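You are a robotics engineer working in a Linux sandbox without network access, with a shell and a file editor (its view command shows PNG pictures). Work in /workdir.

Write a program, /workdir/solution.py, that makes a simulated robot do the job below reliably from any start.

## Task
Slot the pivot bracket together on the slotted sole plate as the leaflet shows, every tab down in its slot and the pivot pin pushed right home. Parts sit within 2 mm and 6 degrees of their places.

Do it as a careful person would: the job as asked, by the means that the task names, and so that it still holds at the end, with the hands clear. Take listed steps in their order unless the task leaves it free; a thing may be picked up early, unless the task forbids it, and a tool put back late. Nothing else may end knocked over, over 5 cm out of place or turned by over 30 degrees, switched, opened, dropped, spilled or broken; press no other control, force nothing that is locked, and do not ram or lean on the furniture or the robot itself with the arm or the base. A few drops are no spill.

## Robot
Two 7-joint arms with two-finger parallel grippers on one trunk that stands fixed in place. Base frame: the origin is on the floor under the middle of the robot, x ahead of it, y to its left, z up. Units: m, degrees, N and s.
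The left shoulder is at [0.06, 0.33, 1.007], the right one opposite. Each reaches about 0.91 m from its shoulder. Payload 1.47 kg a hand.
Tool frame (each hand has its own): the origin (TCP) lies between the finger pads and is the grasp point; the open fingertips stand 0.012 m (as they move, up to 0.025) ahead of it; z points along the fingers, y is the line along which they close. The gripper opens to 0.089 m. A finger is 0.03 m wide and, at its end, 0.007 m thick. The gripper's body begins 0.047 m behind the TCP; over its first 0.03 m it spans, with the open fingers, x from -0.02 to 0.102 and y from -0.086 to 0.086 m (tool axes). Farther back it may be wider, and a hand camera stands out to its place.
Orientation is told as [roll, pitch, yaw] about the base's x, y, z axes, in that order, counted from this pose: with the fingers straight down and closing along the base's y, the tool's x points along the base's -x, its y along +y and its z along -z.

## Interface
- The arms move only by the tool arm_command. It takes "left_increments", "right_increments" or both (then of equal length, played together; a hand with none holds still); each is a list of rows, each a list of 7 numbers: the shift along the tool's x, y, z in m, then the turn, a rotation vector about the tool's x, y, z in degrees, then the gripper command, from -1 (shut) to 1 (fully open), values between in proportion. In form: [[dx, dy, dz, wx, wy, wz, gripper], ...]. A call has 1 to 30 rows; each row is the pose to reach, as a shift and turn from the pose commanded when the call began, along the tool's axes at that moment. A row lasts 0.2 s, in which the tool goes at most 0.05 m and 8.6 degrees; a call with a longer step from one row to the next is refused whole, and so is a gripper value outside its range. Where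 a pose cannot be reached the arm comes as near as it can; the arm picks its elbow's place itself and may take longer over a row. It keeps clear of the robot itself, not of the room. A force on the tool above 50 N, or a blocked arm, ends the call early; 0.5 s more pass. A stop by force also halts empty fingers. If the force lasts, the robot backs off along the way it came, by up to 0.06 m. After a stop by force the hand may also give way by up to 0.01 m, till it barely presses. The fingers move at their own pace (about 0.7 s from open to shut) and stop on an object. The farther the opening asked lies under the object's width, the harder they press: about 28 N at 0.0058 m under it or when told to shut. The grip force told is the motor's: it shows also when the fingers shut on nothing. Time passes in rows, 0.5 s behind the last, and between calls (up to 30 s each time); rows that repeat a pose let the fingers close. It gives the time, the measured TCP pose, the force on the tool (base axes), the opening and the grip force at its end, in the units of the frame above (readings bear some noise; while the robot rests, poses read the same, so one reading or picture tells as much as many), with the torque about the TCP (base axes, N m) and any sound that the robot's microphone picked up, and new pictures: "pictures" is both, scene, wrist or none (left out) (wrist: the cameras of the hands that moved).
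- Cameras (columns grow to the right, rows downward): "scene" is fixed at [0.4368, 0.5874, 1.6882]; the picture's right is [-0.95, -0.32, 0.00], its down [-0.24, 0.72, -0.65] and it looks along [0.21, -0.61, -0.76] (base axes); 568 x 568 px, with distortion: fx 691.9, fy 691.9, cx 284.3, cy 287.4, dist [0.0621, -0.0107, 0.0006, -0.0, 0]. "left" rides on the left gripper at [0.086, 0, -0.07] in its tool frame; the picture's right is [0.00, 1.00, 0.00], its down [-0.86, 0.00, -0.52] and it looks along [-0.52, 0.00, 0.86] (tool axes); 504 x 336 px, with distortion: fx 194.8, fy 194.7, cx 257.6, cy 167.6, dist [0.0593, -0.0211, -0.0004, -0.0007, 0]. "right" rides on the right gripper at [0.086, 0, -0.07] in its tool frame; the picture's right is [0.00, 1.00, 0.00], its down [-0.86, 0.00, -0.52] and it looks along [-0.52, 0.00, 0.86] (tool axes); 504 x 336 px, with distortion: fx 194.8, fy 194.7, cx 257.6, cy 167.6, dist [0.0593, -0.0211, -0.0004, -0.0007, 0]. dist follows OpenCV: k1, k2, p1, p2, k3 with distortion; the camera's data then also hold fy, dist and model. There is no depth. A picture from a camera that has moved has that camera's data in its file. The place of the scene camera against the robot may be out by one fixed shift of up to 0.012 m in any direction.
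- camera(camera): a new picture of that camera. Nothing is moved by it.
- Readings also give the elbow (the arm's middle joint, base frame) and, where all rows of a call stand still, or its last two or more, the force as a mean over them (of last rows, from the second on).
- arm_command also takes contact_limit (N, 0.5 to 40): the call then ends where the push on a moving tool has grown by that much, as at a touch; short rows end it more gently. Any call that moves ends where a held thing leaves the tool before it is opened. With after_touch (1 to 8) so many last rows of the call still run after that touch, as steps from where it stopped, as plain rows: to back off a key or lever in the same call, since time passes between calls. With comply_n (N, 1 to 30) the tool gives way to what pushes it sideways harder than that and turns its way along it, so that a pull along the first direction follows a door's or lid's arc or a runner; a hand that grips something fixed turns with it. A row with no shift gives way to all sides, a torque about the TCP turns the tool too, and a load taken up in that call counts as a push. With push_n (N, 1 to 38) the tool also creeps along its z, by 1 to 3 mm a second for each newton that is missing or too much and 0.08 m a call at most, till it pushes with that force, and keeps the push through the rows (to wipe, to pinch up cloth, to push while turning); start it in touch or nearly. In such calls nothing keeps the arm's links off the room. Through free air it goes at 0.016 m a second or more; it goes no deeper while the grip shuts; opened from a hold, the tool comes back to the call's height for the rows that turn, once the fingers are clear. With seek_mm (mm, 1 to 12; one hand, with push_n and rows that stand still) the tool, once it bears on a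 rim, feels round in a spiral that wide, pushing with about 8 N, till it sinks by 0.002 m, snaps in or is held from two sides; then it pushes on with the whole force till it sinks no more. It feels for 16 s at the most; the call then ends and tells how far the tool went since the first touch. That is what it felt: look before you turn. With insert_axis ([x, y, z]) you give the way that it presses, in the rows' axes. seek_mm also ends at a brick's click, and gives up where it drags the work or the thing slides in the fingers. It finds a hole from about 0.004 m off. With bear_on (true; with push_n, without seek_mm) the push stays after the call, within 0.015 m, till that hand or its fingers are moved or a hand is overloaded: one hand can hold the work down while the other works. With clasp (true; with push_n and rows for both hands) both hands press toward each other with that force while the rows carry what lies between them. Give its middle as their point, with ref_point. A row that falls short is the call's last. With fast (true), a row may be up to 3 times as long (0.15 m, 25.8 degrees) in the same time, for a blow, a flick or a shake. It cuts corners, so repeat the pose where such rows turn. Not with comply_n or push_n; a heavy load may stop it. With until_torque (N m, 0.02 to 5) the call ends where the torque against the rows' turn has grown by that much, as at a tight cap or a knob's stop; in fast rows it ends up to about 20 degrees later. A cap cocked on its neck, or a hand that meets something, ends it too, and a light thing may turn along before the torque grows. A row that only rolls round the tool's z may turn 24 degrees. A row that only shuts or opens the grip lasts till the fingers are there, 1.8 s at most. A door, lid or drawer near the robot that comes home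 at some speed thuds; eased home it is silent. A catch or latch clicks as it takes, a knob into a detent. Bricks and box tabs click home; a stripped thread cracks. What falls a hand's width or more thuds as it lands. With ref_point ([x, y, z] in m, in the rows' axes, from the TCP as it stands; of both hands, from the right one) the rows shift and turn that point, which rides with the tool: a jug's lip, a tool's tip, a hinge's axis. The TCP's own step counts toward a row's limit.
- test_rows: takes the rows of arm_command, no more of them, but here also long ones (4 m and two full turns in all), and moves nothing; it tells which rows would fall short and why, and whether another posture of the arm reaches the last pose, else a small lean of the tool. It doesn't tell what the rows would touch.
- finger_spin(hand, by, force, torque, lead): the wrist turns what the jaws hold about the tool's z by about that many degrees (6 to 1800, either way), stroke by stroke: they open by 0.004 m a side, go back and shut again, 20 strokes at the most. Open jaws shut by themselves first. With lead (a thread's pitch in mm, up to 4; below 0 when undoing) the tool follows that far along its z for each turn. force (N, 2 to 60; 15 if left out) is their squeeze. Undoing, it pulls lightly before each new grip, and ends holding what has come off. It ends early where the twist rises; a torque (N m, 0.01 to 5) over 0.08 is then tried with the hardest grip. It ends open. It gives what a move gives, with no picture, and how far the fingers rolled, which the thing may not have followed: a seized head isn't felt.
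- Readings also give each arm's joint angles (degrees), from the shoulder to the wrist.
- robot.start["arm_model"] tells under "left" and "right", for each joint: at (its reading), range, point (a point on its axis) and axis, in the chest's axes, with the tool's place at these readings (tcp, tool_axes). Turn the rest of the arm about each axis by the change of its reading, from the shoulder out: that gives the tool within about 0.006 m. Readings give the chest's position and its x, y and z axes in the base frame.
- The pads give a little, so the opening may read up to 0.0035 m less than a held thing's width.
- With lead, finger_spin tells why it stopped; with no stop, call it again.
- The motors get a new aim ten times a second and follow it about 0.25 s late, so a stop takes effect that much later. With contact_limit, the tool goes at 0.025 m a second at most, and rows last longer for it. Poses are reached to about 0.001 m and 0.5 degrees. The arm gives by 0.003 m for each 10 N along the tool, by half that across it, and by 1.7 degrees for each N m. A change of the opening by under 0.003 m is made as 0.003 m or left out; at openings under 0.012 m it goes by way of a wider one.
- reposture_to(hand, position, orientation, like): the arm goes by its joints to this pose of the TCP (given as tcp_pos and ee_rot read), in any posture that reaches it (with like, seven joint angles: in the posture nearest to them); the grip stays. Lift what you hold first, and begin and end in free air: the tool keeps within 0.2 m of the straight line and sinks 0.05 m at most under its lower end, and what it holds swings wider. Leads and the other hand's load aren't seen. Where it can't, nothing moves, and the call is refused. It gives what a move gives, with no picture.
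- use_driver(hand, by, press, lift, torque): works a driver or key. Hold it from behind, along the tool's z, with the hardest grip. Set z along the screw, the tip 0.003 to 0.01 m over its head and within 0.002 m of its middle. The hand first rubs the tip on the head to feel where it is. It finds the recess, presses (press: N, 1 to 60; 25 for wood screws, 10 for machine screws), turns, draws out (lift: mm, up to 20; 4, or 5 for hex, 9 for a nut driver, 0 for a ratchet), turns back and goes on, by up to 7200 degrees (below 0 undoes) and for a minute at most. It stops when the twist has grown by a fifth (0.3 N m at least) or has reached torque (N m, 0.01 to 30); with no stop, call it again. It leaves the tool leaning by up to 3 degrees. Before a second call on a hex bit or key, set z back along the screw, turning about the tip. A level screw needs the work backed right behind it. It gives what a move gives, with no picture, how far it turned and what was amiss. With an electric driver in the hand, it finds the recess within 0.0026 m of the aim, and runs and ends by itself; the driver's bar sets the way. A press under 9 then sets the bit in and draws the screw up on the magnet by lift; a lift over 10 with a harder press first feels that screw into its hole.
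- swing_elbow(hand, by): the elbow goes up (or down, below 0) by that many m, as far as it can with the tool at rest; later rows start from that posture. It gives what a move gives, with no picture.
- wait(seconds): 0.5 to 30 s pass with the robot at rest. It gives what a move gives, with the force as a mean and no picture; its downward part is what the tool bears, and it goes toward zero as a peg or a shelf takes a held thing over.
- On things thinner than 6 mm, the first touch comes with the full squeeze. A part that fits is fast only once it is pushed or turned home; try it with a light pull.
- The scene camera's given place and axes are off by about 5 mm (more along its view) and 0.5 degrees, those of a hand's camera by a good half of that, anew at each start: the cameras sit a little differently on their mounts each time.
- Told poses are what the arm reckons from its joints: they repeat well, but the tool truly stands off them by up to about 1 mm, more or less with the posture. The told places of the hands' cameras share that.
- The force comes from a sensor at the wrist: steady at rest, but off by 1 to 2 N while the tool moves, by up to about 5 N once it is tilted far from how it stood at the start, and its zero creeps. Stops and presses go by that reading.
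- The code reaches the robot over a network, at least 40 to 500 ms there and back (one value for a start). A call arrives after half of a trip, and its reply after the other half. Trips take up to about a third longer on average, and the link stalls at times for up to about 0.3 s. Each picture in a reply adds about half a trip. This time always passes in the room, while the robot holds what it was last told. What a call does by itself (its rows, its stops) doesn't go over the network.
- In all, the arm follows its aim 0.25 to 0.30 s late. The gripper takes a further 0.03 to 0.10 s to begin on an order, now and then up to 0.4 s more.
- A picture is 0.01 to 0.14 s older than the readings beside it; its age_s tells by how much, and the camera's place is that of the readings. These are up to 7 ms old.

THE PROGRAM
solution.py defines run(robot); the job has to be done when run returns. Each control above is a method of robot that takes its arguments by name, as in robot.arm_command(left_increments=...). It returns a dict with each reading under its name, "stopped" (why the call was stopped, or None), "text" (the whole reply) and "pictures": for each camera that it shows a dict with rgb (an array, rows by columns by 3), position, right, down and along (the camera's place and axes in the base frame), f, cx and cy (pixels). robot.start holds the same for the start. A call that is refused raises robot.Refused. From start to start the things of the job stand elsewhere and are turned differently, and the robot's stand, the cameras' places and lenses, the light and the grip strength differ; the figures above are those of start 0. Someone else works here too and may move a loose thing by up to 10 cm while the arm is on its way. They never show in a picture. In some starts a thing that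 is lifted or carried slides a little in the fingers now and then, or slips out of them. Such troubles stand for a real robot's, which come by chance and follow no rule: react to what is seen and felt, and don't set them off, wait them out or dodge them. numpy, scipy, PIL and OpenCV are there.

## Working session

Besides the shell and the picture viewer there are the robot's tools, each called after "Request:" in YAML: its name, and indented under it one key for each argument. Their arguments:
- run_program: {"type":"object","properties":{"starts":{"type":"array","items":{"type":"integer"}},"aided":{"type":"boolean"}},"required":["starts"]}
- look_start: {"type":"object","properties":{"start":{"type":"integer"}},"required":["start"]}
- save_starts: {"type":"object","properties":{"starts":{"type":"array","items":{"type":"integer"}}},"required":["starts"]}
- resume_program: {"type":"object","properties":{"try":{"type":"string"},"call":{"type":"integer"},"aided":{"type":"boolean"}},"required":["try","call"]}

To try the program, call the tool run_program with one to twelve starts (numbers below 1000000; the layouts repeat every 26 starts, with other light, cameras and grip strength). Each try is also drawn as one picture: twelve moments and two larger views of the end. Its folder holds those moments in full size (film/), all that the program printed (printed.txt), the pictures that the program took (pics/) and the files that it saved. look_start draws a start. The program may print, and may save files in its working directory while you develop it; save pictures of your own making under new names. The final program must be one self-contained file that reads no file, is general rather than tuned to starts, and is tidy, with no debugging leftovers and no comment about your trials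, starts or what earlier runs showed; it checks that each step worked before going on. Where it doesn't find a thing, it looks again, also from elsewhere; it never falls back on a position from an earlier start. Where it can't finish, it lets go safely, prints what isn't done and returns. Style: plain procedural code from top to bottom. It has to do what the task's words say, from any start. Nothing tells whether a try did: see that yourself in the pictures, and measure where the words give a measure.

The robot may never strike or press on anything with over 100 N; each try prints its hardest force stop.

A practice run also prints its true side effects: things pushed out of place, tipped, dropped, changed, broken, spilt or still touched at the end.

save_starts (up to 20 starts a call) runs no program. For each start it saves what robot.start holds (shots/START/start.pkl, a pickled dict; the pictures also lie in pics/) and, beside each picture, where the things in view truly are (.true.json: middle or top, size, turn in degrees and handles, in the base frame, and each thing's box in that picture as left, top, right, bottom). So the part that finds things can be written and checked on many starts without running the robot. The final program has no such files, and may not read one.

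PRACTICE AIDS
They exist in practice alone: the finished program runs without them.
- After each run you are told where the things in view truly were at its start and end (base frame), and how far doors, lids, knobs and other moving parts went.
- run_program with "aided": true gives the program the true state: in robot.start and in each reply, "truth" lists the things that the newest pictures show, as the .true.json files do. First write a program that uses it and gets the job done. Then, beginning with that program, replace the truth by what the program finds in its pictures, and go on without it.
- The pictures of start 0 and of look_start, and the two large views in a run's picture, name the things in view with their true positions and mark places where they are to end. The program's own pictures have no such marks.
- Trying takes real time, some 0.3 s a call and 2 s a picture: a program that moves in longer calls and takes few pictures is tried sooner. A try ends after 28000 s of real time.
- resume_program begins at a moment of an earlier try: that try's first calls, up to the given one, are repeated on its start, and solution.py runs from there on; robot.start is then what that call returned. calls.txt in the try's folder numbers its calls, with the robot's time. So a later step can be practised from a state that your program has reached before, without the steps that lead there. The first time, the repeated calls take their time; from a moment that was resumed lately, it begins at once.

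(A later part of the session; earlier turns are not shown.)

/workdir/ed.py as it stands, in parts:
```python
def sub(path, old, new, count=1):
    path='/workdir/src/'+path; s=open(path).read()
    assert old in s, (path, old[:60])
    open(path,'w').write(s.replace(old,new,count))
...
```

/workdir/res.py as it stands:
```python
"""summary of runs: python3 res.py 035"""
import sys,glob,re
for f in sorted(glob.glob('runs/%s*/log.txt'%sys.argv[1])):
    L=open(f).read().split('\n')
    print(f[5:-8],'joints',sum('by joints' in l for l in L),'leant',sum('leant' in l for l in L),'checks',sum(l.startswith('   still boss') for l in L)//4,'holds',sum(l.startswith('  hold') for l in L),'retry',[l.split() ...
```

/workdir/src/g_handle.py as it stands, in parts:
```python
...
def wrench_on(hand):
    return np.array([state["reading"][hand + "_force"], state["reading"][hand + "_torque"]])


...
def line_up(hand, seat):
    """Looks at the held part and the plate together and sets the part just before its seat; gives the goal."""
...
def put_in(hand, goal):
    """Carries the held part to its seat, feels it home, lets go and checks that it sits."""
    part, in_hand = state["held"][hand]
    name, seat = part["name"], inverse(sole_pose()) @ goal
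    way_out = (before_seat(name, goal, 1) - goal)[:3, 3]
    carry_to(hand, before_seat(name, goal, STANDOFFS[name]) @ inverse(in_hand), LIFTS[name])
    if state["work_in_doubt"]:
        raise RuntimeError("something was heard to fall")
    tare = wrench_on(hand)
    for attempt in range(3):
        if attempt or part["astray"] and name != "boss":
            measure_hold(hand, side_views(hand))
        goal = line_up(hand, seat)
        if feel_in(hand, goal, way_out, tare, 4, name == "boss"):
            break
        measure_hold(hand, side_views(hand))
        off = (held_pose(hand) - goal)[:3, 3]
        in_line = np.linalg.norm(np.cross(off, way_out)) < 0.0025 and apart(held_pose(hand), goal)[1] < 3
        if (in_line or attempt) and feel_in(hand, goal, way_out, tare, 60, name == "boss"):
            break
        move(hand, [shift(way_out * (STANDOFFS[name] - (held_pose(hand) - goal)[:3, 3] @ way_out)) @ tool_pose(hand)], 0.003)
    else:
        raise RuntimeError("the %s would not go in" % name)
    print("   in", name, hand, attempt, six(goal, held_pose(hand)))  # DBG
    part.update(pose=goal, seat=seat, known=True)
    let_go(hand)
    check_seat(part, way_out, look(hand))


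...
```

Request:
run_program:
  starts: [200,201,202,203,204,205,206,207,208,209]

```text
start 200: the program ran to its end; ended at 1222 s after 754 calls; force stops 0; side effects: none; picture: runs/049_start200/film.png
truly, at the start (base frame, m): slotted sole plate middle [0.7, -0.016, 0.743], turned -91.0 degrees; long rib middle [0.71, 0.195, 0.771], turned -90.0 degrees; sloped cross rib middle [0.61, 0.195, 0.769], turned -90.0 degrees; round-topped cheek plate middle [0.765, -0.247, 0.799], turned -90.0 degrees; long rib middle [0.76, 0.195, 0.771], turned -90.0 degrees; sloped cross rib middle [0.66, 0.195, 0.769], turned -90.0 degrees; round-topped cheek plate middle [0.765, -0.333, 0.799], turned -90.0 degrees; narrow deck plate middle [0.67, -0.29, 0.765], turned -90.0 degrees; threaded weld boss middle [0.558, 0.162, 0.75], turned -43.0 degrees; threaded weld boss middle [0.583, -0.07, 0.75], turned 179.0 degrees; threaded weld boss middle [0.815, -0.166, 0.75], turned 11.0 degrees; threaded weld boss middle [0.817, -0.33, 0.75], turned 44.0 degrees; pivot pin middle [0.584, -0.29, 0.764], turned 0.0 degrees; blue stop pin middle [0.587, 0.404, 0.768], turned -90.0 degrees; blue stop pin middle [0.643, 0.404, 0.768], turned -90.0 degrees
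truly, at the end (base frame, m): slotted sole plate middle [0.644, -0.015, 0.743], turned -90.0 degrees; long rib middle [0.621, -0.015, 0.766], turned -90.0 degrees; sloped cross rib middle [0.644, -0.075, 0.763], turned 0.0 degrees; round-topped cheek plate middle [0.644, 0.006, 0.795], turned 180.0 degrees; long rib middle [0.666, -0.015, 0.766], turned -90.0 degrees; sloped cross rib middle [0.644, 0.045, 0.763], turned 0.0 degrees; round-topped cheek plate middle [0.644, -0.034, 0.795], turned 0.0 degrees; narrow deck plate middle [0.644, -0.015, 0.789], turned -90.0 degrees; threaded weld boss middle [0.592, 0.077, 0.751], turned -72.0 degrees; threaded weld boss middle [0.696, 0.077, 0.751], turned 21.0 degrees; threaded weld boss middle [0.695, -0.107, 0.751], turned 61.0 degrees; pivot pin middle [0.644, -0.015, 0.821], turned 0.0 degrees
TROUBLE 282.7 a part slipped out of the fingers
  boss seen [(0.83, 477), (0.55, 515), (0.56, 549), (0.64, 688)] [ 0.815 -0.166  0.744] 1 0.84 482
TROUBLE 432.2 a part slipped out of the fingers
  boss seen [(0.8, 485), (0.5, 509), (0.52, 601), (0.62, 696)] [ 0.79  -0.143  0.744] 1 0.79 487
The bracket is together.

start 201: the program ran to its end; ended at 1052 s after 730 calls; force stops 0; side effects: none; picture: runs/049_start201/film.png
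truly, at the start (base frame, m): slotted sole plate middle [0.697, -0.044, 0.743], turned 99.0 degrees; long rib middle [0.71, 0.195, 0.771], turned -90.0 degrees; sloped cross rib middle [0.61, 0.195, 0.769], turned -90.0 degrees; round-topped cheek plate middle [0.765, -0.247, 0.799], turned -90.0 degrees; long rib middle [0.76, 0.195, 0.771], turned -90.0 degrees; sloped cross rib middle [0.66, 0.195, 0.769], turned -90.0 degrees; round-topped cheek plate middle [0.765, -0.333, 0.799], turned -90.0 degrees; narrow deck plate middle [0.67, -0.29, 0.765], turned -90.0 degrees; threaded weld boss middle [0.827, 0.24, 0.75], turned -128.0 degrees; threaded weld boss middle [0.729, -0.279, 0.75], turned -145.0 degrees; threaded weld boss middle [0.546, 0.19, 0.75], turned -122.0 degrees; threaded weld boss middle [0.565, -0.032, 0.75], turned -126.0 degrees; pivot pin middle [0.584, -0.29, 0.764], turned 0.0 degrees; blue stop pin middle [0.587, 0.516, 0.768], turned -90.0 degrees; blue stop pin middle [0.587, 0.46, 0.768], turned -90.0 degrees; orange star knob middle [0.57, 0.585, 0.754], turned 0.0 degrees
truly, at the end (base frame, m): slotted sole plate middle [0.64, -0.017, 0.743], turned 99.0 degrees; long rib middle [0.618, -0.02, 0.766], turned -81.0 degrees; sloped cross rib middle [0.631, 0.043, 0.763], turned 9.0 degrees; round-topped cheek plate middle [0.637, 0.004, 0.795], turned -171.0 degrees; long rib middle [0.663, -0.013, 0.766], turned -81.0 degrees; sloped cross rib middle [0.65, -0.076, 0.764], turned 9.0 degrees; round-topped cheek plate middle [0.644, -0.035, 0.795], turned 9.0 degrees; narrow deck plate middle [0.64, -0.016, 0.789], turned -81.0 degrees; threaded weld boss middle [0.676, 0.083, 0.751], turned -121.0 degrees; threaded weld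 boss middle [0.706, -0.099, 0.751], turned -119.0 degrees; threaded weld boss middle [0.574, 0.066, 0.751], turned -158.0 degrees; threaded weld boss middle [0.604, -0.116, 0.751], turned -103.0 degrees; pivot pin middle [0.641, -0.016, 0.821], turned 9.0 degrees; short frame tube middle [0.76, 0.401, 0.752], turned 0.0 degrees
The bracket is together.

start 202: the program ran to its end; ended at 880 s after 604 calls; force stops 0; side effects: none; picture: runs/049_start202/film.png
truly, at the start (base frame, m): slotted sole plate middle [0.715, -0.028, 0.743], turned -84.0 degrees; long rib middle [0.71, 0.195, 0.771], turned -90.0 degrees; sloped cross rib middle [0.61, 0.195, 0.769], turned -90.0 degrees; round-topped cheek plate middle [0.765, -0.247, 0.799], turned -90.0 degrees; long rib middle [0.76, 0.195, 0.771], turned -90.0 degrees; sloped cross rib middle [0.66, 0.195, 0.769], turned -90.0 degrees; round-topped cheek plate middle [0.765, -0.333, 0.799], turned -90.0 degrees; narrow deck plate middle [0.67, -0.29, 0.765], turned -90.0 degrees; threaded weld boss middle [0.538, 0.089, 0.75], turned 170.0 degrees; threaded weld boss middle [0.588, 0.073, 0.75], turned 180.0 degrees; threaded weld boss middle [0.842, -0.103, 0.75], turned -170.0 degrees; threaded weld boss middle [0.555, -0.101, 0.75], turned 14.0 degrees; pivot pin middle [0.584, -0.29, 0.764], turned 0.0 degrees; blue stop pin middle [0.643, 0.404, 0.768], turned -90.0 degrees; blue stop pin middle [0.587, 0.404, 0.768], turned -90.0 degrees; short frame tube middle [0.76, 0.401, 0.752], turned 0.0 degrees
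truly, at the end (base frame, m): slotted sole plate middle [0.638, -0.029, 0.743], turned -83.0 degrees; long rib middle [0.616, -0.031, 0.766], turned -83.0 degrees; sloped cross rib middle [0.631, 0.031, 0.763], turned 7.0 degrees; round-topped cheek plate middle [0.635, -0.008, 0.795], turned -173.0 degrees; long rib middle [0.66, -0.026, 0.766], turned -83.0 degrees; sloped cross rib middle [0.645, -0.088, 0.764], turned 7.0 degrees; round-topped cheek plate middle [0.64, -0.048, 0.795], turned 7.0 degrees; narrow deck plate middle [0.638, -0.028, 0.789], turned -83.0 degrees; threaded weld boss middle [0.575, 0.056, 0.751], turned 160.0 degrees; threaded weld boss middle [0.679, 0.068, 0.751], turned -173.0 degrees; threaded weld boss middle [0.701, -0.114, 0.751], turned -119.0 degrees; threaded weld boss middle [0.597, -0.127, 0.751], turned 21.0 degrees; pivot pin middle [0.638, -0.028, 0.821], turned 7.0 degrees; short frame tube middle [0.76, 0.401, 0.752], turned 0.0 degrees
The bracket is together.

start 203: the program ran to its end; ended at 1242 s after 802 calls; force stops 0; side effects: none; picture: runs/049_start203/film.png
truly, at the start (base frame, m): slotted sole plate middle [0.654, -0.064, 0.743], turned 10.0 degrees; long rib middle [0.71, 0.195, 0.771], turned -90.0 degrees; sloped cross rib middle [0.61, 0.195, 0.769], turned -90.0 degrees; round-topped cheek plate middle [0.765, -0.247, 0.799], turned -90.0 degrees; long rib middle [0.76, 0.195, 0.771], turned -90.0 degrees; sloped cross rib middle [0.66, 0.195, 0.769], turned -90.0 degrees; round-topped cheek plate middle [0.765, -0.333, 0.799], turned -90.0 degrees; narrow deck plate middle [0.67, -0.29, 0.765], turned -90.0 degrees; threaded weld boss middle [0.839, -0.216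, 0.75], turned 10.0 degrees; threaded weld boss middle [0.697, 0.083, 0.75], turned -176.0 degrees; threaded weld boss middle [0.832, -0.074, 0.75], turned 35.0 degrees; threaded weld boss middle [0.604, 0.077, 0.75], turned -3.0 degrees; pivot pin middle [0.584, -0.29, 0.764], turned 0.0 degrees; orange star knob middle [0.57, 0.585, 0.754], turned 0.0 degrees; blue stop pin middle [0.587, 0.516, 0.768], turned -90.0 degrees; red spacer block middle [0.575, 0.684, 0.75], turned -90.0 degrees
truly, at the end (base frame, m): slotted sole plate middle [0.637, -0.037, 0.743], turned 10.0 degrees; long rib middle [0.641, -0.059, 0.766], turned 10.0 degrees; sloped cross rib middle [0.578, -0.047, 0.764], turned -80.0 degrees; round-topped cheek plate middle [0.657, -0.033, 0.795], turned -80.0 degrees; long rib middle [0.633, -0.014, 0.766], turned 10.0 degrees; sloped cross rib middle [0.696, -0.026, 0.763], turned -80.0 degrees; round-topped cheek plate middle [0.618, -0.04, 0.795], turned -80.0 degrees; narrow deck plate middle [0.638, -0.037, 0.789], turned -170.0 degrees; threaded weld boss middle [0.736, -0.071, 0.751], turned 3.0 degrees; threaded weld boss middle [0.537, -0.002, 0.751], turned 121.0 degrees; threaded weld boss middle [0.718, 0.032, 0.751], turned 13.0 degrees; threaded weld boss middle [0.555, -0.104, 0.751], turned 33.0 degrees; pivot pin middle [0.637, -0.036, 0.821], turned -79.0 degrees; blue stop pin middle [0.587, 0.404, 0.768], turned -90.0 degrees; blue stop pin middle [0.587, 0.46, 0.768], turned -90.0 degrees; blue stop pin middle [0.643, 0.404, 0.768], turned -90.0 degrees
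TROUBLE 272.8 a part slipped out of the fingers
  boss seen [(0.77, 495), (0.53, 501), (0.55, 532), (0.61, 699)] [ 0.798 -0.114  0.745] 1 0.76 493
TROUBLE 790.5 a part slipped out of the fingers
  part seen cheek [ 0.62 -0.1 ] 6 3446 [0.8, 0.8, 0.8, 0.8, 0.8, 0.79, 0.79, 0.79] (1076, array([ 0.564, -0.144,  0.747]), 93)
  part seen cheek [ 0.56 -0.14] 8 6742 [0.82, 0.82, 0.82, 0.82, 0.82, 0.82, 0.82, 0.82] (1514, array([ 0.564, -0.144,  0.747]), 92)
TROUBLE 1055.7 a part slipped out of the fingers
  part seen pin [ 0.58 -0.3 ] 6 3132 [0.7, 0.7, 0.7, 0.7, 0.7, 0.7, 0.7, 0.69] (804, array([ 0.584, -0.301,  0.764]), 107)
The bracket is together.

start 204: the program ran to its end; ended at 1185 s after 767 calls; force stops 0; side effects: none; picture: runs/049_start204/film.png
truly, at the start (base frame, m): slotted sole plate middle [0.738, -0.084, 0.743], turned -81.0 degrees; long rib middle [0.71, 0.195, 0.771], turned -90.0 degrees; sloped cross rib middle [0.61, 0.195, 0.769], turned -90.0 degrees; round-topped cheek plate middle [0.765, -0.247, 0.799], turned -90.0 degrees; long rib middle [0.76, 0.195, 0.771], turned -90.0 degrees; sloped cross rib middle [0.66, 0.195, 0.769], turned -90.0 degrees; round-topped cheek plate middle [0.765, -0.333, 0.799], turned -90.0 degrees; narrow deck plate middle [0.67, -0.29, 0.765], turned -90.0 degrees; threaded weld boss middle [0.579, -0.042, 0.75], turned -128.0 degrees; threaded weld boss middle [0.56, 0.006, 0.75], turned -3.0 degrees; threaded weld boss middle [0.866, -0.152, 0.75], turned 0.0 degrees; threaded weld boss middle [0.728, 0.076, 0.75], turned -176.0 degrees; pivot pin middle [0.584, -0.29, 0.764], turned 0.0 degrees; blue stop pin middle [0.587, 0.516, 0.768], turned -90.0 degrees; blue stop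 pin middle [0.587, 0.46, 0.768], turned -90.0 degrees; orange star knob middle [0.57, 0.585, 0.754], turned 0.0 degrees
truly, at the end (base frame, m): slotted sole plate middle [0.641, -0.057, 0.743], turned -101.0 degrees; long rib middle [0.619, -0.053, 0.766], turned -101.0 degrees; sloped cross rib middle [0.63, -0.116, 0.763], turned -11.0 degrees; round-topped cheek plate middle [0.646, -0.037, 0.795], turned 169.0 degrees; long rib middle [0.663, -0.061, 0.766], turned -101.0 degrees; sloped cross rib middle [0.653, 0.002, 0.763], turned -11.0 degrees; round-topped cheek plate middle [0.638, -0.076, 0.795], turned -11.0 degrees; narrow deck plate middle [0.642, -0.057, 0.789], turned -101.0 degrees; threaded weld boss middle [0.607, 0.043, 0.751], turned -138.0 degrees; threaded weld boss middle [0.572, -0.138, 0.751], turned -2.0 degrees; threaded weld boss middle [0.674, -0.158, 0.751], turned -56.0 degrees; threaded weld boss middle [0.71, 0.023, 0.751], turned -171.0 degrees; pivot pin middle [0.642, -0.057, 0.821], turned -11.0 degrees; blue stop pin middle [0.587, 0.404, 0.768], turned -90.0 degrees; blue stop pin middle [0.643, 0.404, 0.768], turned -90.0 degrees; short frame tube middle [0.76, 0.401, 0.752], turned 0.0 degrees
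TROUBLE 100.0 the boss is not where it was
  boss seen [(0.79, 470), (0.45, 507), (0.5, 545), (0.58, 691)] [0.596 0.045 0.744] 2 0.78 476
TROUBLE 678.6 a part slipped out of the fingers
  part seen cross rib [0.61 0.19] 6 4422 [0.81, 0.81, 0.81, 0.81, 0.81, 0.81, 0.81, 0.81] (915, array([0.61 , 0.196, 0.769]), 0)
The bracket is together.

start 205: the program ran to its end; ended at 1088 s after 718 calls; force stops 0; side effects: none; picture: runs/049_start205/film.png
truly, at the start (base frame, m): slotted sole plate middle [0.715, -0.064, 0.743], turned 151.0 degrees; long rib middle [0.71, 0.195, 0.771], turned -90.0 degrees; sloped cross rib middle [0.61, 0.195, 0.769], turned -90.0 degrees; round-topped cheek plate middle [0.765, -0.247, 0.799], turned -90.0 degrees; long rib middle [0.76, 0.195, 0.771], turned -90.0 degrees; sloped cross rib middle [0.66, 0.195, 0.769], turned -90.0 degrees; round-topped cheek plate middle [0.765, -0.333, 0.799], turned -90.0 degrees; narrow deck plate middle [0.67, -0.29, 0.765], turned -90.0 degrees; threaded weld boss middle [0.878, 0.268, 0.75], turned 165.0 degrees; threaded weld boss middle [0.55, -0.201, 0.75], turned -120.0 degrees; threaded weld boss middle [0.611, 0.082, 0.75], turned 17.0 degrees; threaded weld boss middle [0.55, 0.081, 0.75], turned 59.0 degrees; pivot pin middle [0.584, -0.29, 0.764], turned 0.0 degrees
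truly, at the end (base frame, m): slotted sole plate middle [0.655, -0.01, 0.743], turned 165.0 degrees; long rib middle [0.649, -0.032, 0.766], turned -15.0 degrees; sloped cross rib middle [0.597, 0.006, 0.763], turned -105.0 degrees; round-topped cheek plate middle [0.675, -0.016, 0.795], turned -105.0 degrees; long rib middle [0.661, 0.012, 0.766], turned -15.0 degrees; sloped cross rib middle [0.712, -0.026, 0.764], turned 75.0 degrees; round-topped cheek plate middle [0.636, -0.005, 0.795], turned 75.0 degrees; narrow deck plate middle [0.655, -0.01, 0.789], turned 165.0 degrees; threaded weld boss middle [0.757, 0.016, 0.751], turned 104.0 degrees; threaded weld boss middle [0.73, -0.084, 0.751], turned -166.0 degrees; threaded weld boss middle [0.58, 0.064, 0.751], turned 0.0 degrees; threaded weld boss middle [0.552, -0.036, 0.751], turned 45.0 degrees; pivot pin middle [0.655, -0.01, 0.821], turned -106.0 degrees; blue stop pin middle [0.587, 0.404, 0.768], turned -90.0 degrees; blue stop pin middle [0.643, 0.404, 0.768], turned -90.0 degrees; blue stop pin middle [0.643, 0.46, 0.768], turned -90.0 degrees
TROUBLE 329.6 the boss is not where it was
  boss seen [(0.83, 482), (0.52, 505), (0.56, 565), (0.65, 698)] [ 0.551 -0.201  0.744] 2 0.83 483
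  part seen cross rib [0.66 0.19] 6 4231 [0.67, 0.67, 0.67, 0.67, 0.67, 0.67, 0.67, 0.67] (927, array([0.66 , 0.195, 0.769]), 1)
  part seen cross rib [ 0.63 -0.13] 6 3721 [0.59, 0.59, 0.59, 0.59, 0.59, 0.59, 0.59, 0.59] (1212, array([ 0.629, -0.129,  0.763]), 0)
The bracket is together.

start 206: the program ran to its end; ended at 900 s after 567 calls; force stops 0; side effects: none; picture: runs/049_start206/film.png
truly, at the start (base frame, m): slotted sole plate middle [0.708, -0.039, 0.743], turned 3.0 degrees; long rib middle [0.71, 0.195, 0.771], turned -90.0 degrees; sloped cross rib middle [0.61, 0.195, 0.769], turned -90.0 degrees; round-topped cheek plate middle [0.765, -0.247, 0.799], turned -90.0 degrees; long rib middle [0.76, 0.195, 0.771], turned -90.0 degrees; sloped cross rib middle [0.66, 0.195, 0.769], turned -90.0 degrees; round-topped cheek plate middle [0.765, -0.333, 0.799], turned -90.0 degrees; narrow deck plate middle [0.67, -0.29, 0.765], turned -90.0 degrees; threaded weld boss middle [0.646, 0.305, 0.75], turned 75.0 degrees; threaded weld boss middle [0.61, -0.164, 0.75], turned 118.0 degrees; threaded weld boss middle [0.552, -0.011, 0.75], turned -127.0 degrees; threaded weld boss middle [0.561, 0.079, 0.75], turned 128.0 degrees; pivot pin middle [0.584, -0.29, 0.764], turned 0.0 degrees
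truly, at the end (base frame, m): slotted sole plate middle [0.632, -0.011, 0.743], turned 3.0 degrees; long rib middle [0.634, -0.033, 0.766], turned 3.0 degrees; sloped cross rib middle [0.572, -0.014, 0.763], turned -87.0 degrees; round-topped cheek plate middle [0.653, -0.01, 0.795], turned -87.0 degrees; long rib middle [0.631, 0.012, 0.766], turned 3.0 degrees; sloped cross rib middle [0.692, -0.007, 0.763], turned -87.0 degrees; round-topped cheek plate middle [0.613, -0.012, 0.795], turned 93.0 degrees; narrow deck plate middle [0.633, -0.011, 0.789], turned -177.0 degrees; threaded weld boss middle [0.721, 0.046, 0.751], turned 33.0 degrees; threaded weld boss middle [0.727, -0.058, 0.751], turned 93.0 degrees; threaded weld boss middle [0.543, -0.068, 0.751], turned -111.0 degrees; threaded weld boss middle [0.537, 0.036, 0.751], turned 159.0 degrees; pivot pin middle [0.633, -0.011, 0.821], turned -87.0 degrees; blue stop pin middle [0.587, 0.404, 0.768], turned -90.0 degrees; blue stop pin middle [0.643, 0.404, 0.768], turned -90.0 degrees; blue stop pin middle [0.643, 0.46, 0.768], turned -90.0 degrees
The bracket is together.

start 207: the program ran to its end; ended at 919 s after 616 calls; force stops 0; side effects: none; picture: runs/049_start207/film.png
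truly, at the start (base frame, m): slotted sole plate middle [0.73, -0.071, 0.743], turned -102.0 degrees; long rib middle [0.71, 0.195, 0.771], turned -90.0 degrees; sloped cross rib middle [0.61, 0.195, 0.769], turned -90.0 degrees; round-topped cheek plate middle [0.765, -0.247, 0.799], turned -90.0 degrees; long rib middle [0.76, 0.195, 0.771], turned -90.0 degrees; sloped cross rib middle [0.66, 0.195, 0.769], turned -90.0 degrees; round-topped cheek plate middle [0.765, -0.333, 0.799], turned -90.0 degrees; narrow deck plate middle [0.67, -0.29, 0.765], turned -90.0 degrees; threaded weld boss middle [0.567, 0.008, 0.75], turned 166.0 degrees; threaded weld boss middle [0.599, -0.049, 0.75], turned 89.0 degrees; threaded weld boss middle [0.538, 0.194, 0.75], turned -111.0 degrees; threaded weld boss middle [0.859, 0.018, 0.75], turned 121.0 degrees; pivot pin middle [0.584, -0.29, 0.764], turned 0.0 degrees; blue stop pin middle [0.587, 0.404, 0.768], turned -90.0 degrees
truly, at the end (base frame, m): slotted sole plate middle [0.654, -0.044, 0.743], turned -102.0 degrees; long rib middle [0.632, -0.039, 0.766], turned -102.0 degrees; sloped cross rib middle [0.641, -0.102, 0.763], turned -12.0 degrees; round-topped cheek plate middle [0.658, -0.023, 0.795], turned 168.0 degrees; long rib middle [0.676, -0.048, 0.766], turned -102.0 degrees; sloped cross rib middle [0.666, 0.015, 0.763], turned -12.0 degrees; round-topped cheek plate middle [0.65, -0.062, 0.795], turned -12.0 degrees; narrow deck plate middle [0.654, -0.043, 0.789], turned -102.0 degrees; threaded weld boss middle [0.583, -0.123, 0.751], turned -162.0 degrees; threaded weld boss middle [0.686, -0.145, 0.751], turned 47.0 degrees; threaded weld boss middle [0.622, 0.058, 0.751], turned -163.0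 degrees; threaded weld boss middle [0.724, 0.036, 0.751], turned 79.0 degrees; pivot pin middle [0.654, -0.043, 0.821], turned -12.0 degrees
The bracket is together.

start 208: the program ran to its end; ended at 948 s after 620 calls; force stops 0; side effects: none; picture: runs/049_start208/film.png
truly, at the start (base frame, m): slotted sole plate middle [0.733, -0.075, 0.743], turned -100.0 degrees; long rib middle [0.71, 0.195, 0.771], turned -90.0 degrees; sloped cross rib middle [0.61, 0.195, 0.769], turned -90.0 degrees; round-topped cheek plate middle [0.765, -0.247, 0.799], turned -90.0 degrees; long rib middle [0.76, 0.195, 0.771], turned -90.0 degrees; sloped cross rib middle [0.66, 0.195, 0.769], turned -90.0 degrees; round-topped cheek plate middle [0.765, -0.333, 0.799], turned -90.0 degrees; narrow deck plate middle [0.67, -0.29, 0.765], turned -90.0 degrees; threaded weld boss middle [0.586, 0.064, 0.75], turned 154.0 degrees; threaded weld boss middle [0.612, -0.049, 0.75], turned 84.0 degrees; threaded weld boss middle [0.555, -0.119, 0.75], turned -117.0 degrees; threaded weld boss middle [0.557, -0.165, 0.75], turned 4.0 degrees; pivot pin middle [0.584, -0.29, 0.764], turned 0.0 degrees; blue stop pin middle [0.587, 0.404, 0.768], turned -90.0 degrees; blue stop pin middle [0.643, 0.404, 0.768], turned -90.0 degrees
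truly, at the end (base frame, m): slotted sole plate middle [0.676, -0.017, 0.743], turned -100.0 degrees; long rib middle [0.698, -0.021, 0.766], turned -100.0 degrees; sloped cross rib middle [0.666, -0.076, 0.763], turned -10.0 degrees; round-topped cheek plate middle [0.68, 0.003, 0.795], turned 170.0 degrees; long rib middle [0.654, -0.013, 0.766], turned -100.0 degrees; sloped cross rib middle [0.686, 0.042, 0.763], turned -10.0 degrees; round-topped cheek plate middle [0.673, -0.036, 0.795], turned -10.0 degrees; narrow deck plate middle [0.676, -0.016, 0.789], turned -100.0 degrees; threaded weld boss middle [0.743, 0.065, 0.751], turned 171.0 degrees; threaded weld boss middle [0.64, 0.082, 0.751], turned 57.0 degrees; threaded weld boss middle [0.609, -0.099, 0.751], turned -129.0 degrees; threaded weld boss middle [0.711, -0.117, 0.751], turned 6.0 degrees; pivot pin middle [0.676, -0.017, 0.821], turned -10.0 degrees; short frame tube middle [0.76, 0.401, 0.752], turned 0.0 degrees
The bracket is together.

start 209: the program ran to its end; ended at 1042 s after 609 calls; force stops 0; side effects: none; picture: runs/049_start209/film.png
truly, at the start (base frame, m): slotted sole plate middle [0.687, -0.093, 0.743], turned 93.0 degrees; long rib middle [0.71, 0.145, 0.771], turned -90.0 degrees; sloped cross rib middle [0.61, 0.145, 0.769], turned -90.0 degrees; round-topped cheek plate middle [0.765, -0.297, 0.799], turned -90.0 degrees; long rib middle [0.76, 0.145, 0.771], turned -90.0 degrees; sloped cross rib middle [0.66, 0.145, 0.769], turned -90.0 degrees; round-topped cheek plate middle [0.765, -0.383, 0.799], turned -90.0 degrees; narrow deck plate middle [0.67, -0.34, 0.765], turned -90.0 degrees; threaded weld boss middle [0.797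, 0.06, 0.75], turned 103.0 degrees; threaded weld boss middle [0.58, -0.076, 0.75], turned 3.0 degrees; threaded weld boss middle [0.544, 0.038, 0.75], turned 19.0 degrees; threaded weld boss middle [0.832, -0.441, 0.75], turned 148.0 degrees; pivot pin middle [0.584, -0.34, 0.764], turned 0.0 degrees
truly, at the end (base frame, m): slotted sole plate middle [0.631, -0.094, 0.743], turned 94.0 degrees; long rib middle [0.608, -0.095, 0.766], turned -86.0 degrees; sloped cross rib middle [0.635, -0.154, 0.764], turned -176.0 degrees; round-topped cheek plate middle [0.629, -0.073, 0.795], turned -176.0 degrees; long rib middle [0.653, -0.093, 0.766], turned -86.0 degrees; sloped cross rib middle [0.627, -0.034, 0.764], turned 4.0 degrees; round-topped cheek plate middle [0.632, -0.113, 0.795], turned 3.0 degrees; narrow deck plate middle [0.631, -0.094, 0.789], turned 93.0 degrees; threaded weld boss middle [0.677, 0.001, 0.751], turned 122.0 degrees; threaded weld boss middle [0.573, -0.005, 0.751], turned 22.0 degrees; threaded weld boss middle [0.584, -0.189, 0.751], turned 34.0 degrees; threaded weld boss middle [0.688, -0.183, 0.751], turned -166.0 degrees; pivot pin middle [0.63, -0.094, 0.821], turned 4.0 degrees
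The bracket is together.
```

```bash
cd /workdir && python3 res.py 049 | cut -c1-230 && grep "still" runs/049_start200/log.txt | tail -12 | cut -c1-120 && ls runs/049_start200/film | tail -4
```

```text
049_start200 joints 8 leant 0 checks 3 holds 4 retry ['cheek'] maxstuck 5 heard []
049_start201 joints 10 leant 0 checks 2 holds 5 retry ['long'] maxstuck 61 heard []
049_start202 joints 3 leant 0 checks 1 holds 1 retry [] maxstuck 5 heard []
049_start203 joints 14 leant 0 checks 5 holds 6 retry ['cheek'] maxstuck 5 heard []
049_start204 joints 13 leant 0 checks 4 holds 3 retry [] maxstuck 5 heard []
049_start205 joints 3 leant 0 checks 1 holds 1 retry [] maxstuck 2 heard []
049_start206 joints 1 leant 0 checks 1 holds 0 retry [] maxstuck 3 heard []
049_start207 joints 8 leant 0 checks 2 holds 1 retry [] maxstuck 9 heard []
049_start208 joints 3 leant 0 checks 4 holds 0 retry [] maxstuck 2 heard []
049_start209 joints 4 leant 0 checks 3 holds 0 retry [] maxstuck 2 heard []
   still boss 0.75 394 [-0.03  0.39 -0.44 -0.52 -0.35 -0.  ]
   still boss 0.72 343 [ 0.03  0.7  -0.56  0.11  0.14 -0.  ]
   still boss 0.81 335 [ 0.19 -0.15 -0.28 -0.25  0.12 -0.  ]
   still boss 0.84 335 [-0.29  0.68 -0.62  0.1  -0.46  0.  ]
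   still long rib 0.76 398 [-0.25 -0.27  0.72  0.3  -0.34 -0.25]
   still long rib 0.75 423 [-0.51  0.58  0.15 -0.03  0.02 -0.17]
   still cross rib 0.76 512 [ 0.13  0.46  0.16 -0.04 -0.08  0.14]
   still cross rib 0.72 473 [ 0.21  0.21 -0.13  0.21 -0.27 -0.18]
   still deck 0.73 1173 [ 0.87 -0.11  0.16  0.7  -0.03  0.03]
   still cheek 0.7 654 [ 0.32  1.22  0.18 -0.82  0.09  0.13]
   still cheek 0.73 691 [ 0.39  1.12  0.05 -0.62  0.15  0.23]
   still pin 0.65 510 [-0.98  0.33 -0.38 -0.   -0.23  0.14]
08_727s.png
09_896s.png
10_1047s.png
11_1222s.png
```

View /workdir/runs/049_start200/film.png

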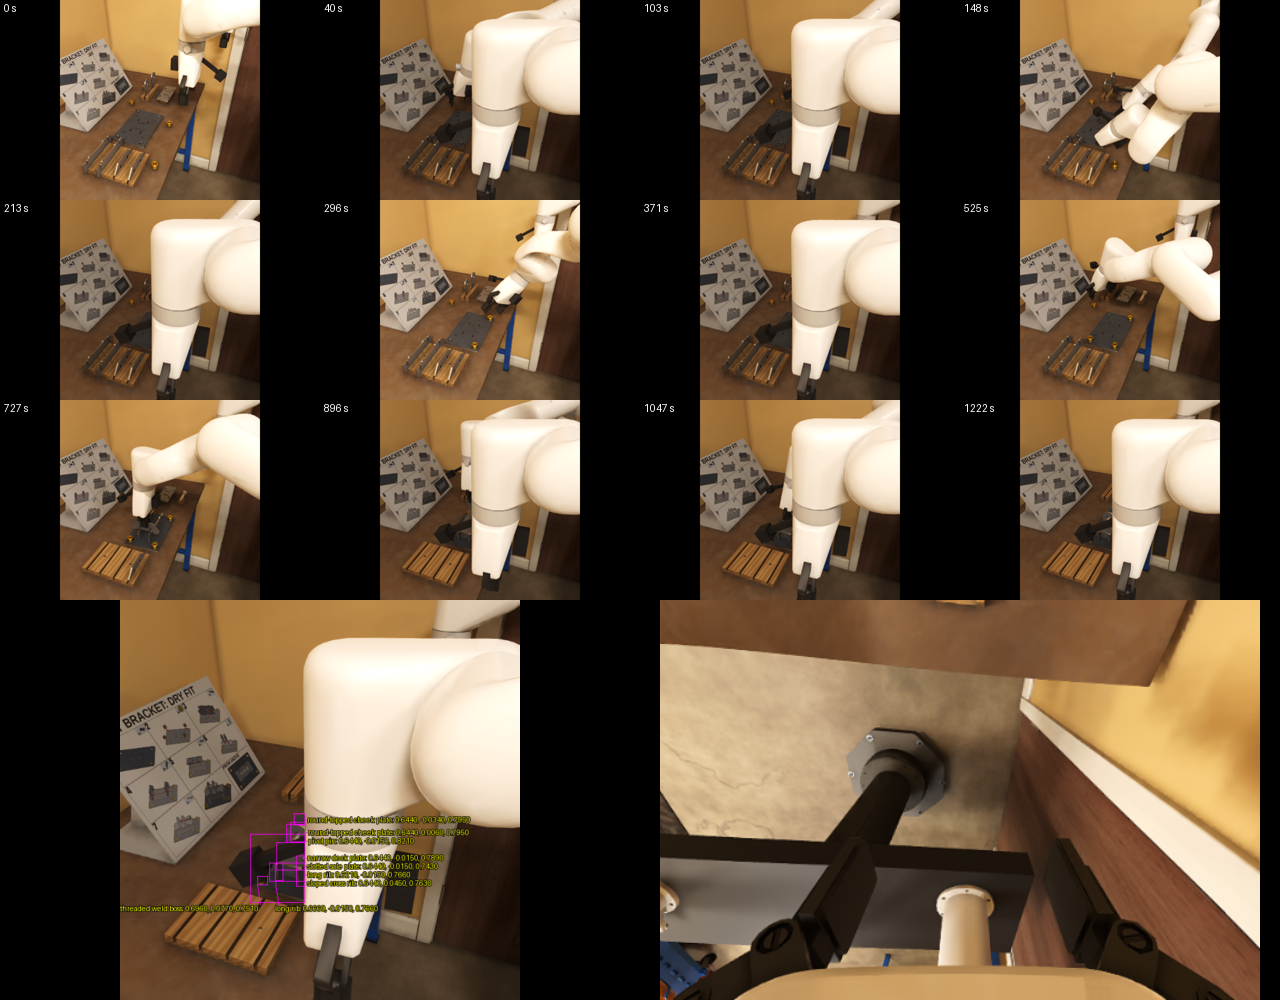

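```bash
cd /workdir && cat > endpic.py <<'EOF'
"""last close views of runs: python3 endpic.py 049_start200 ..."""
import sys,glob,cv2,numpy as np
rows=[]
for r in sys.argv[1:]:
    P=sorted(glob.glob(f'runs/{r}/pics/*.png'),key=lambda p:int(p.split('/')[-1].split('_')[0]))
    ims=[cv2.resize(cv2.imread(p)[10:250,92:412],None,fx=1.4,fy=1.4,interpolation=cv2.INTER_CUBIC) for p in (P[-6],P[-3],P[-1])]
    cv2.putText(ims[0],r[4:],(4,20),0,.6,(0,255,255),2); rows.append(np.hstack(ims))
cv2.imwrite('v/a.png',np.vstack(rows))
EOF
python3 endpic.py 049_start200 049_start203
```

```text
(no output)
```

View /workdir/v/a.png

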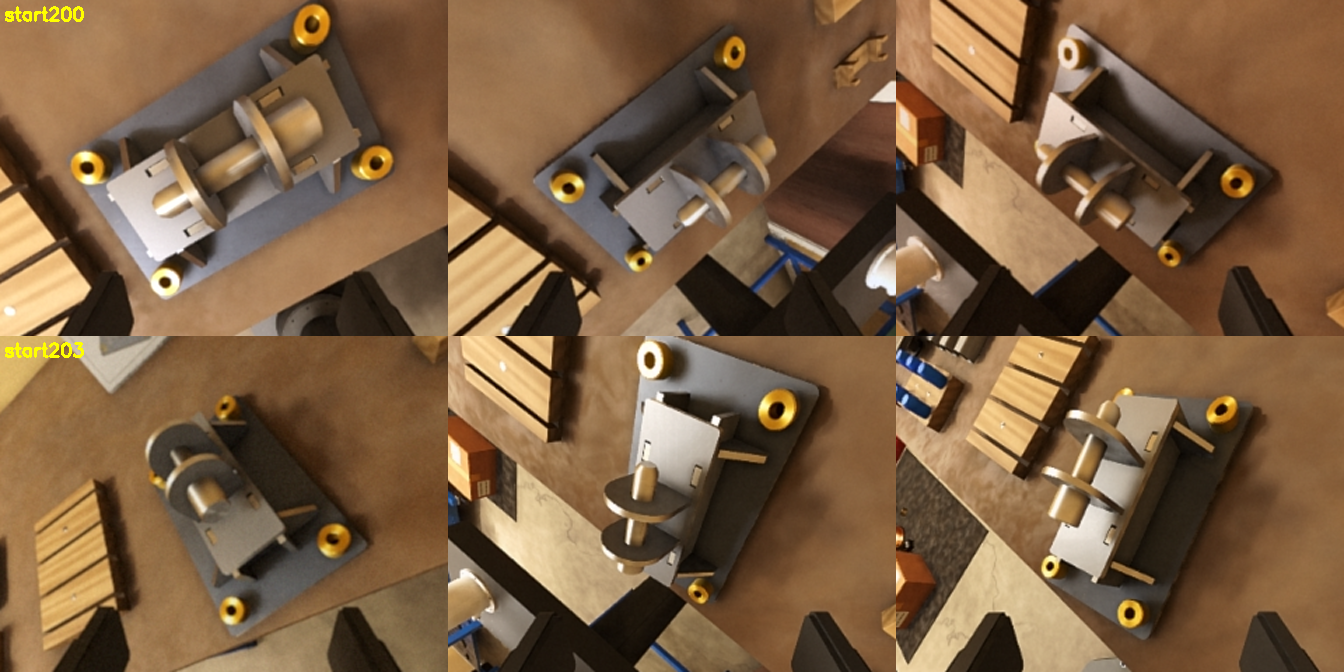

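```bash
cd /workdir && grep -n "==\|TROUBLE\|part seen\|   in \|part fit boss\|sole fit" runs/049_start205/log.txt | grep -v "sole fit" | cut -c1-150 | tail -34; echo; awk '/== long/{c++} c>=1' runs/049_start201/log.txt | grep -n "==\|hold \|held fit\|sole fit\|   in \|feel \(0\|3\|5\|20\|40\|61\) " | grep -v "feel 0" | head -24 | cut -c1-150
```

```text
138:   == boss left [0.55  0.176 0.744] lean 5 w 0.024 cost 0.7 to [0.58  0.064 0.745]
142:   part fit boss 0.84 78 [-0.29  0.26 -0.4  -0.   -0.    0.  ]
166:   in boss left 0 [ 0.41  0.55  1.2  -0.   -0.   -0.39]
171:   == boss right [0.55  0.116 0.744] lean 5 w 0.024 cost 0.7 to [ 0.552 -0.036  0.745]
175:   part fit boss 0.88 79 [-0.27  0.6  -0.03 -0.    0.   -0.  ]
199:   in boss right 0 [ 0.88  0.35  1.5   0.1   0.1  -0.04]
204:   == boss right [ 0.557 -0.195  0.744] lean 10 w 0.024 cost 1.3 to [ 0.73  -0.085  0.745]
208:   part fit boss 0.36 85 [ 2.68 -2.89  0.03 -0.    0.    0.  ]
209:TROUBLE 329.6 the boss is not where it was
243:   == boss right [ 0.55  -0.201  0.744] lean 10 w 0.024 cost 1.3 to [ 0.73  -0.085  0.745]
247:   part fit boss 0.87 82 [ 0.02  0.44  0.13  0.    0.   -0.  ]
271:   in boss right 0 [0.36 0.16 2.3  0.3  0.1  0.05]
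276:   == boss left [0.878 0.267 0.744] lean 30 w 0.024 cost 3.5 to [0.757 0.016 0.745]
280:   part fit boss 0.77 95 [ 1.2  -0.46  0.11 -0.    0.   -0.  ]
307:   in boss left 0 [ 1.87  0.78  1.09 -0.17  0.1  -0.26]
312:   == long rib left [0.71  0.195 0.75 ] lean 5 w 0.005 cost 1.1 to [ 0.648 -0.032  0.745]
342:   in long rib left 0 [ 0.03 -0.84  0.21  0.1  -0.5   0.03]
347:   == long rib left [0.76  0.195 0.75 ] lean 15 w 0.005 cost 2.3 to [0.66  0.011 0.745]
379:   in long rib left 0 [ 0.09  0.23 -0.06 -0.29 -0.5   0.02]
384:   == cross rib left [0.61  0.194 0.75 ] lean 0 w 0.005 cost 1.2 to [0.596 0.005 0.745]
435:   in cross rib left 0 [ 0.69  0.37  0.3   0.5  -0.3  -0.09]
453:  part seen cross rib [0.66 0.19] 6 4231 [0.67, 0.67, 0.67, 0.67, 0.67, 0.67, 0.67, 0.67] (927, array([0.66 , 0.195, 0.769]), 1)
454:   == cross rib left [0.66  0.194 0.75 ] lean 10 w 0.005 cost 1.7 to [ 0.63  -0.129  0.744]
500:  part seen cross rib [ 0.63 -0.13] 6 3721 [0.59, 0.59, 0.59, 0.59, 0.59, 0.59, 0.59, 0.59] (1212, array([ 0.629, -0.129,  0.763]), 0)
501:   == cross rib right [ 0.629 -0.129  0.745] lean 10 w 0.005 cost 2.1 to [ 0.712 -0.025  0.745]
559:   in cross rib right 0 [ 0.97  0.3  -0.35  0.32 -0.38 -0.07]
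564:   == deck right [ 0.67  -0.29   0.761] lean 0 w 0.06 cost 1.3 to [ 0.654 -0.01   0.785]
596:   in deck right 0 [ 1.11  0.81  0.1  -0.2  -0.1  -0.17]
601:   == cheek right [ 0.765 -0.247  0.795] lean 10 w 0.005 cost 3.1 to [ 0.674 -0.015  0.791]
657:   in cheek right 0 [ 0.88  0.28  0.1   0.3  -0.   -0.09]
662:   == cheek right [ 0.765 -0.333  0.795] lean 0 w 0.005 cost 3.2 to [ 0.635 -0.005  0.791]
713:   in cheek right 0 [ 0.08  0.51  0.1  -0.1  -0.2  -0.14]
718:   == pin right [ 0.584 -0.312  0.763] lean 0 w 0.024 cost 1.8 to [ 0.632 -0.004  0.821]
777:   in pin right 0 [-2.57 -0.1   0.77 -0.   -0.1  -0.03]

1:   == long rib left [0.71  0.195 0.752] lean 0 w 0.005 cost 1.2 to [ 0.618 -0.019  0.747]
17:   held fit long rib 0.78 117 [-0.24  0.35  0.1  -0.1   0.08  0.17]
18:   sole fit 0.71 458 [-0.72 -1.37  0.77  0.06 -0.03  0.3 ]
34:   in long rib left 0 [-0.58 -1.11 -0.2   0.1  -0.2  -0.26]
39:   == long rib left [0.76  0.195 0.752] lean 10 w 0.005 cost 2.4 to [ 0.663 -0.013  0.747]
55:   held fit long rib 0.46 123 [-2.43  0.51 -1.7  -0.01  1.88  0.  ]
56:   sole fit 0.76 608 [ 0.91  0.58  0.17 -0.21  0.07 -0.19]
60:      feel 3 [ 0.4  0.7 20.2  0.2  0.1 -0. ] [-0.2  0.6  5.6] [-0.03  0.02  0.08]
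62:      feel 5 [ 0.4  0.7 20.2  0.3  0.1 -0. ] [0.4 1.  4.2] [ 0.03 -0.01  0.07]
69:   sole fit 0.72 736 [ 2.9   1.29 -1.01  0.02 -0.06  0.05]
71:  hold long rib 2 0.41 394 [  2.57  -0.23 -11.72   0.01  -6.62   0.25]
79:   sole fit 0.74 715 [ 2.01  1.39 -1.44  0.02 -0.    0.06]
81:  hold long rib 2 0.75 398 [-3.61  0.22 -8.33  0.24  6.7   0.07]
83:   held fit long rib 0.86 117 [ 0.13  0.03  0.21  0.05 -0.11  0.05]
84:   sole fit 0.78 641 [-0.2  -0.17  0.39 -0.2   0.12  0.01]
97:      feel 3 [ 5.4 -0.2  4.6 -0.2  0.2 -0.2] [-0.3 -0.8  5.1] [ 0.02 -0.08  0.  ]
99:      feel 5 [ 4.5 -0.9  4.9 -0.2  0.2  0.1] [ 3.1 -0.2  4.3] [-0.02  0.18 -0.01]
106:   sole fit 0.77 654 [ 2.99  1.51 -1.02  0.04 -0.06  0.04]
108:  hold long rib 2 0.78 378 [-0.12 -0.07  0.89 -0.04  0.2  -0.1 ]
112:      feel 3 [ 4.6 -0.1  5.5 -0.1  0.3  0.1] [ 0.  -0.6  3.7] [0.04 0.16 0.01]
114:      feel 5 [ 5.5  0.6  5.7 -0.2  0.3  0.1] [-0.1 -1.   4. ] [0.05 0.13 0.02]
129:      feel 20 [ 4.6  1.4  5.7 -0.   0.1  0.3] [2.6 0.1 3. ] [ 0.04  0.21 -0.01]
149:      feel 40 [ 4.2 -1.   5.5  0.1  0.1 -0.7] [1.7 1.3 4. ] [-0.01  0.07 -0.01]
170:      feel 61 [ 5.2  0.4  5.4 -0.   0.1  0.8] [2.6 0.3 4.1] [-0.04  0.16 -0.02]
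```

```bash
cd /workdir && awk '/== long/{c++} c>=1' runs/049_start201/log.txt | sed -n '57,63p;85,100p;171,195p' | cut -c1-130
```

```text
      feel 0 [ 0.4  0.8 20.2 -0.   0.1  0.3] [0. 0. 0.] [0. 0. 0.]
      feel 1 [ 0.4  0.7 20.2  0.2  0.1  0.1] [0.1 0.6 3.5] [-0.01 -0.    0.08]
      feel 2 [ 0.4  0.7 20.2  0.2  0.1 -0. ] [0.2 1.1 4.1] [-0.03 -0.02  0.07]
      feel 3 [ 0.4  0.7 20.2  0.2  0.1 -0. ] [-0.2  0.6  5.6] [-0.03  0.02  0.08]
      feel 4 [ 0.4  0.6 20.2  0.2  0.1 -0. ] [0.6 1.3 4.2] [-0.    0.06  0.06]
      feel 5 [ 0.4  0.7 20.2  0.3  0.1 -0. ] [0.4 1.  4.2] [ 0.03 -0.01  0.07]
   by joints right 461.9 [ 60.  19.  -3. 116. -86.  65. 137.] [-0.006 -0.012  0.008] [ 0.09 -0.48  0.51 -0.08 -0.01 -0.01] None
       487.6 l n3 [ 0.662 -0.01   0.827] e[ 0.1  0.2 -0.1] a0.5 F[0.0, 0.6, -2.4] T[-0.11, 0.02, -0.01] w4.8 q7 -53 el0.23 s0.594 
      feel 0 [-0.4 -0.1 19.9 -0.3  0.2 -0.3] [ 1.3 -0.  -1. ] [-0.04 -0.04 -0.01]
      feel 0 [-0.4  0.2 17.7 -0.3  0.2 -0.3] [ 1.7 -0.3 -1.1] [0.01 0.05 0.  ]
      feel 0 [ 0.8 -0.6 15.5 -0.3  0.2 -0.3] [ 1.6 -0.3 -1.4] [-0.01  0.01  0.  ]
      feel 0 [ 1.9 -1.  13.2 -0.3  0.2 -0.3] [ 1.7  0.1 -1.3] [-0.08  0.05 -0.02]
      feel 0 [ 2.9 -0.9 11.4 -0.3  0.2 -0.3] [ 1.4 -0.5 -1.1] [ 0.08 -0.    0.01]
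      feel 0 [ 3.1 -0.8  9.4 -0.3  0.2 -0.3] [ 1.6 -0.3 -1.1] [-0.01  0.03  0.01]
      feel 0 [ 4.  -0.8  7.8 -0.3  0.2 -0.3] [ 1.4 -0.3 -0.8] [ 0.02 -0.    0.  ]
      feel 0 [ 3.9 -0.8  5.9 -0.3  0.2 -0.3] [ 1.5 -0.1 -1. ] [-0.01  0.01 -0.01]
      feel 0 [ 4.1 -0.5  4.8 -0.3  0.2 -0.3] [ 0.9 -0.5  1. ] [-0.02 -0.07 -0.03]
      feel 1 [ 4.  -0.3  4.8 -0.2  0.2 -0.3] [ 2.9 -0.5  3.4] [0.03 0.18 0.  ]
      feel 2 [ 3.8 -0.3  4.8 -0.2  0.2 -0.2] [2.  1.  2.9] [-0.02 -0.03  0.01]
      feel 3 [ 5.4 -0.2  4.6 -0.2  0.2 -0.2] [-0.3 -0.8  5.1] [ 0.02 -0.08  0.  ]
      feel 4 [ 5.  -0.9  4.9 -0.1  0.2 -0.4] [2.6 1.1 3.7] [-0.03  0.15 -0.04]
      feel 5 [ 4.5 -0.9  4.9 -0.2  0.2  0.1] [ 3.1 -0.2  4.3] [-0.02  0.18 -0.01]
   by joints right 504.5 [ 59.  18.  -2. 117. -86.  66. 137.] [-0.005 -0.013  0.008] [ 0.43  0.05  0.43 -0.11 -0.14 -0.15] None
       573.3 l n5 [ 0.663 -0.014  0.826] e[-1.  -1.1 -1.4] a0.0 F[-0.2, 0.0, -2.4] T[-0.03, -0.01, 0.0] w4.8 q7 -52 el0.23 s0.596 
   by joints right 577.1 [ 60.  19.  -3. 116. -86.  66. 137.] [-0.006 -0.012  0.008] [-0.08  0.06 -0.1   0.32 -0.05 -0.19] None
       578.6 r n4 [0.52  0.028 0.811] e[-0.5  0.2  0.1] a0.2 F[3.1, -1.6, -0.4] T[0.06, 0.09, 0.06] w89.0 q7 153 el-0.14 s0.431 q6
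      look #48 right
       580.7 r n4 [0.52  0.028 0.951] e[ 0.4 -0.2  0.3] a0.2 F[3.2, -1.1, -0.4] T[0.03, 0.1, -0.01] w89.0 q7 136 el-0.21 s0.416 q6
   by joints right 584.3 [  5. -18.   0. 131.  -0.  67.   0.] [0. 0. 0.] [ 0.1   0.01  0.45  0.1  -0.    0.07] None
       585.2 r n1 [ 0.44  -0.3    0.991] e[-0.3  0.  -0.7] a0.2 F[0.5, 0.7, 0.6] T[-0.11, 0.1, -0.01] w89.0 q7 0 el-0.33 s0.383 q6
   sole fit 0.75 701 [ 2.91  1.44 -1.06  0.01 -0.04 -0.03]
      look #49 left
  hold long rib 2 0.72 413 [-0.16  0.23  0.1   0.17  0.24 -0.15]
      look #50 left
   held fit long rib 0.84 117 [ 0.04 -0.06 -0.35 -0.09 -0.15 -0.04]
   sole fit 0.78 642 [-0.16  0.38  0.2  -0.16  0.11  0.01]
       587.2 l n2 [ 0.662 -0.01   0.826] e[0.5 0.2 0.1] a0.3 F[0.0, 0.4, -2.4] T[-0.08, 0.03, -0.01] w4.8 q7 -53 el0.24 s0.593 q6 
      feel 0 [ 0.   0.5 20.1  0.1 -0.1 -0.2] [ 1.5 -0.  -1. ] [-0.04  0.   -0.01]
      feel 0 [ 0.2  0.9 18.4  0.1 -0.1 -0.2] [ 1.5 -0.  -1.1] [-0.04  0.01 -0.02]
      feel 0 [ 0.2  0.7 16.3  0.1 -0.1 -0.2] [ 1.5  0.1 -1. ] [-0.06  0.01 -0.03]
      feel 0 [ 0.2  0.9 14.2  0.1 -0.1 -0.2] [ 1.5 -0.1 -1. ] [-0.01  0.01 -0.01]
      feel 0 [ 0.2  0.7 12.6  0.1 -0.1 -0.2] [ 1.4 -0.2 -1. ] [-0.   -0.02 -0.01]
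      feel 0 [-0.9  0.8  9.9  0.1 -0.1 -0.2] [ 1.5 -0.  -1.1] [-0.03  0.   -0.02]
      feel 0 [-0.7  0.5  7.8  0.1 -0.1 -0.2] [ 1.8 -0.1 -1. ] [-0.03  0.07 -0.02]
      feel 0 [ 0.5  0.5  5.8  0.1 -0.1 -0.2] [ 1.8  0.2 -0.9] [-0.09  0.06 -0.02]
      feel 0 [ 1.2  0.7  4.8  0.1  0.1 -0.2] [ 0.7 -0.2  0. ] [-0.03  0.07  0.  ]
      feel 1 [ 0.5  0.3  4.4  0.3 -0.2 -0.2] [1.3 1.1 0.8] [-0.01  0.02  0.04]
      feel 0 [-0.2 -0.6  1.2  0.2 -0.1 -0.1] [ 1.9  2.1 -1.5] [-0.07  0.06  0.04]
```

```bash
cd /workdir && cp -r src src_v49 && cat > q.py <<'EOF'
from ed import *
sub('g_handle.py','''    tare = wrench_on(hand)
    for attempt in range(3):''','''    for attempt in range(3):''')
sub('g_handle.py','''        goal = line_up(hand, seat)
''','''        goal = line_up(hand, seat)
        tare = wrench_on(hand)
''')
EOF
python3 q.py; sh build.sh dev snip.py; tail -3 solution.py
```

```text
    _begin1(robot); DROPS.clear()
    DROPS[str(_rng.choice(["long rib", "cross rib"]))] = 1
    DROPS[str(_rng.choice(["deck", "cheek", "pin"]))] = 1
```

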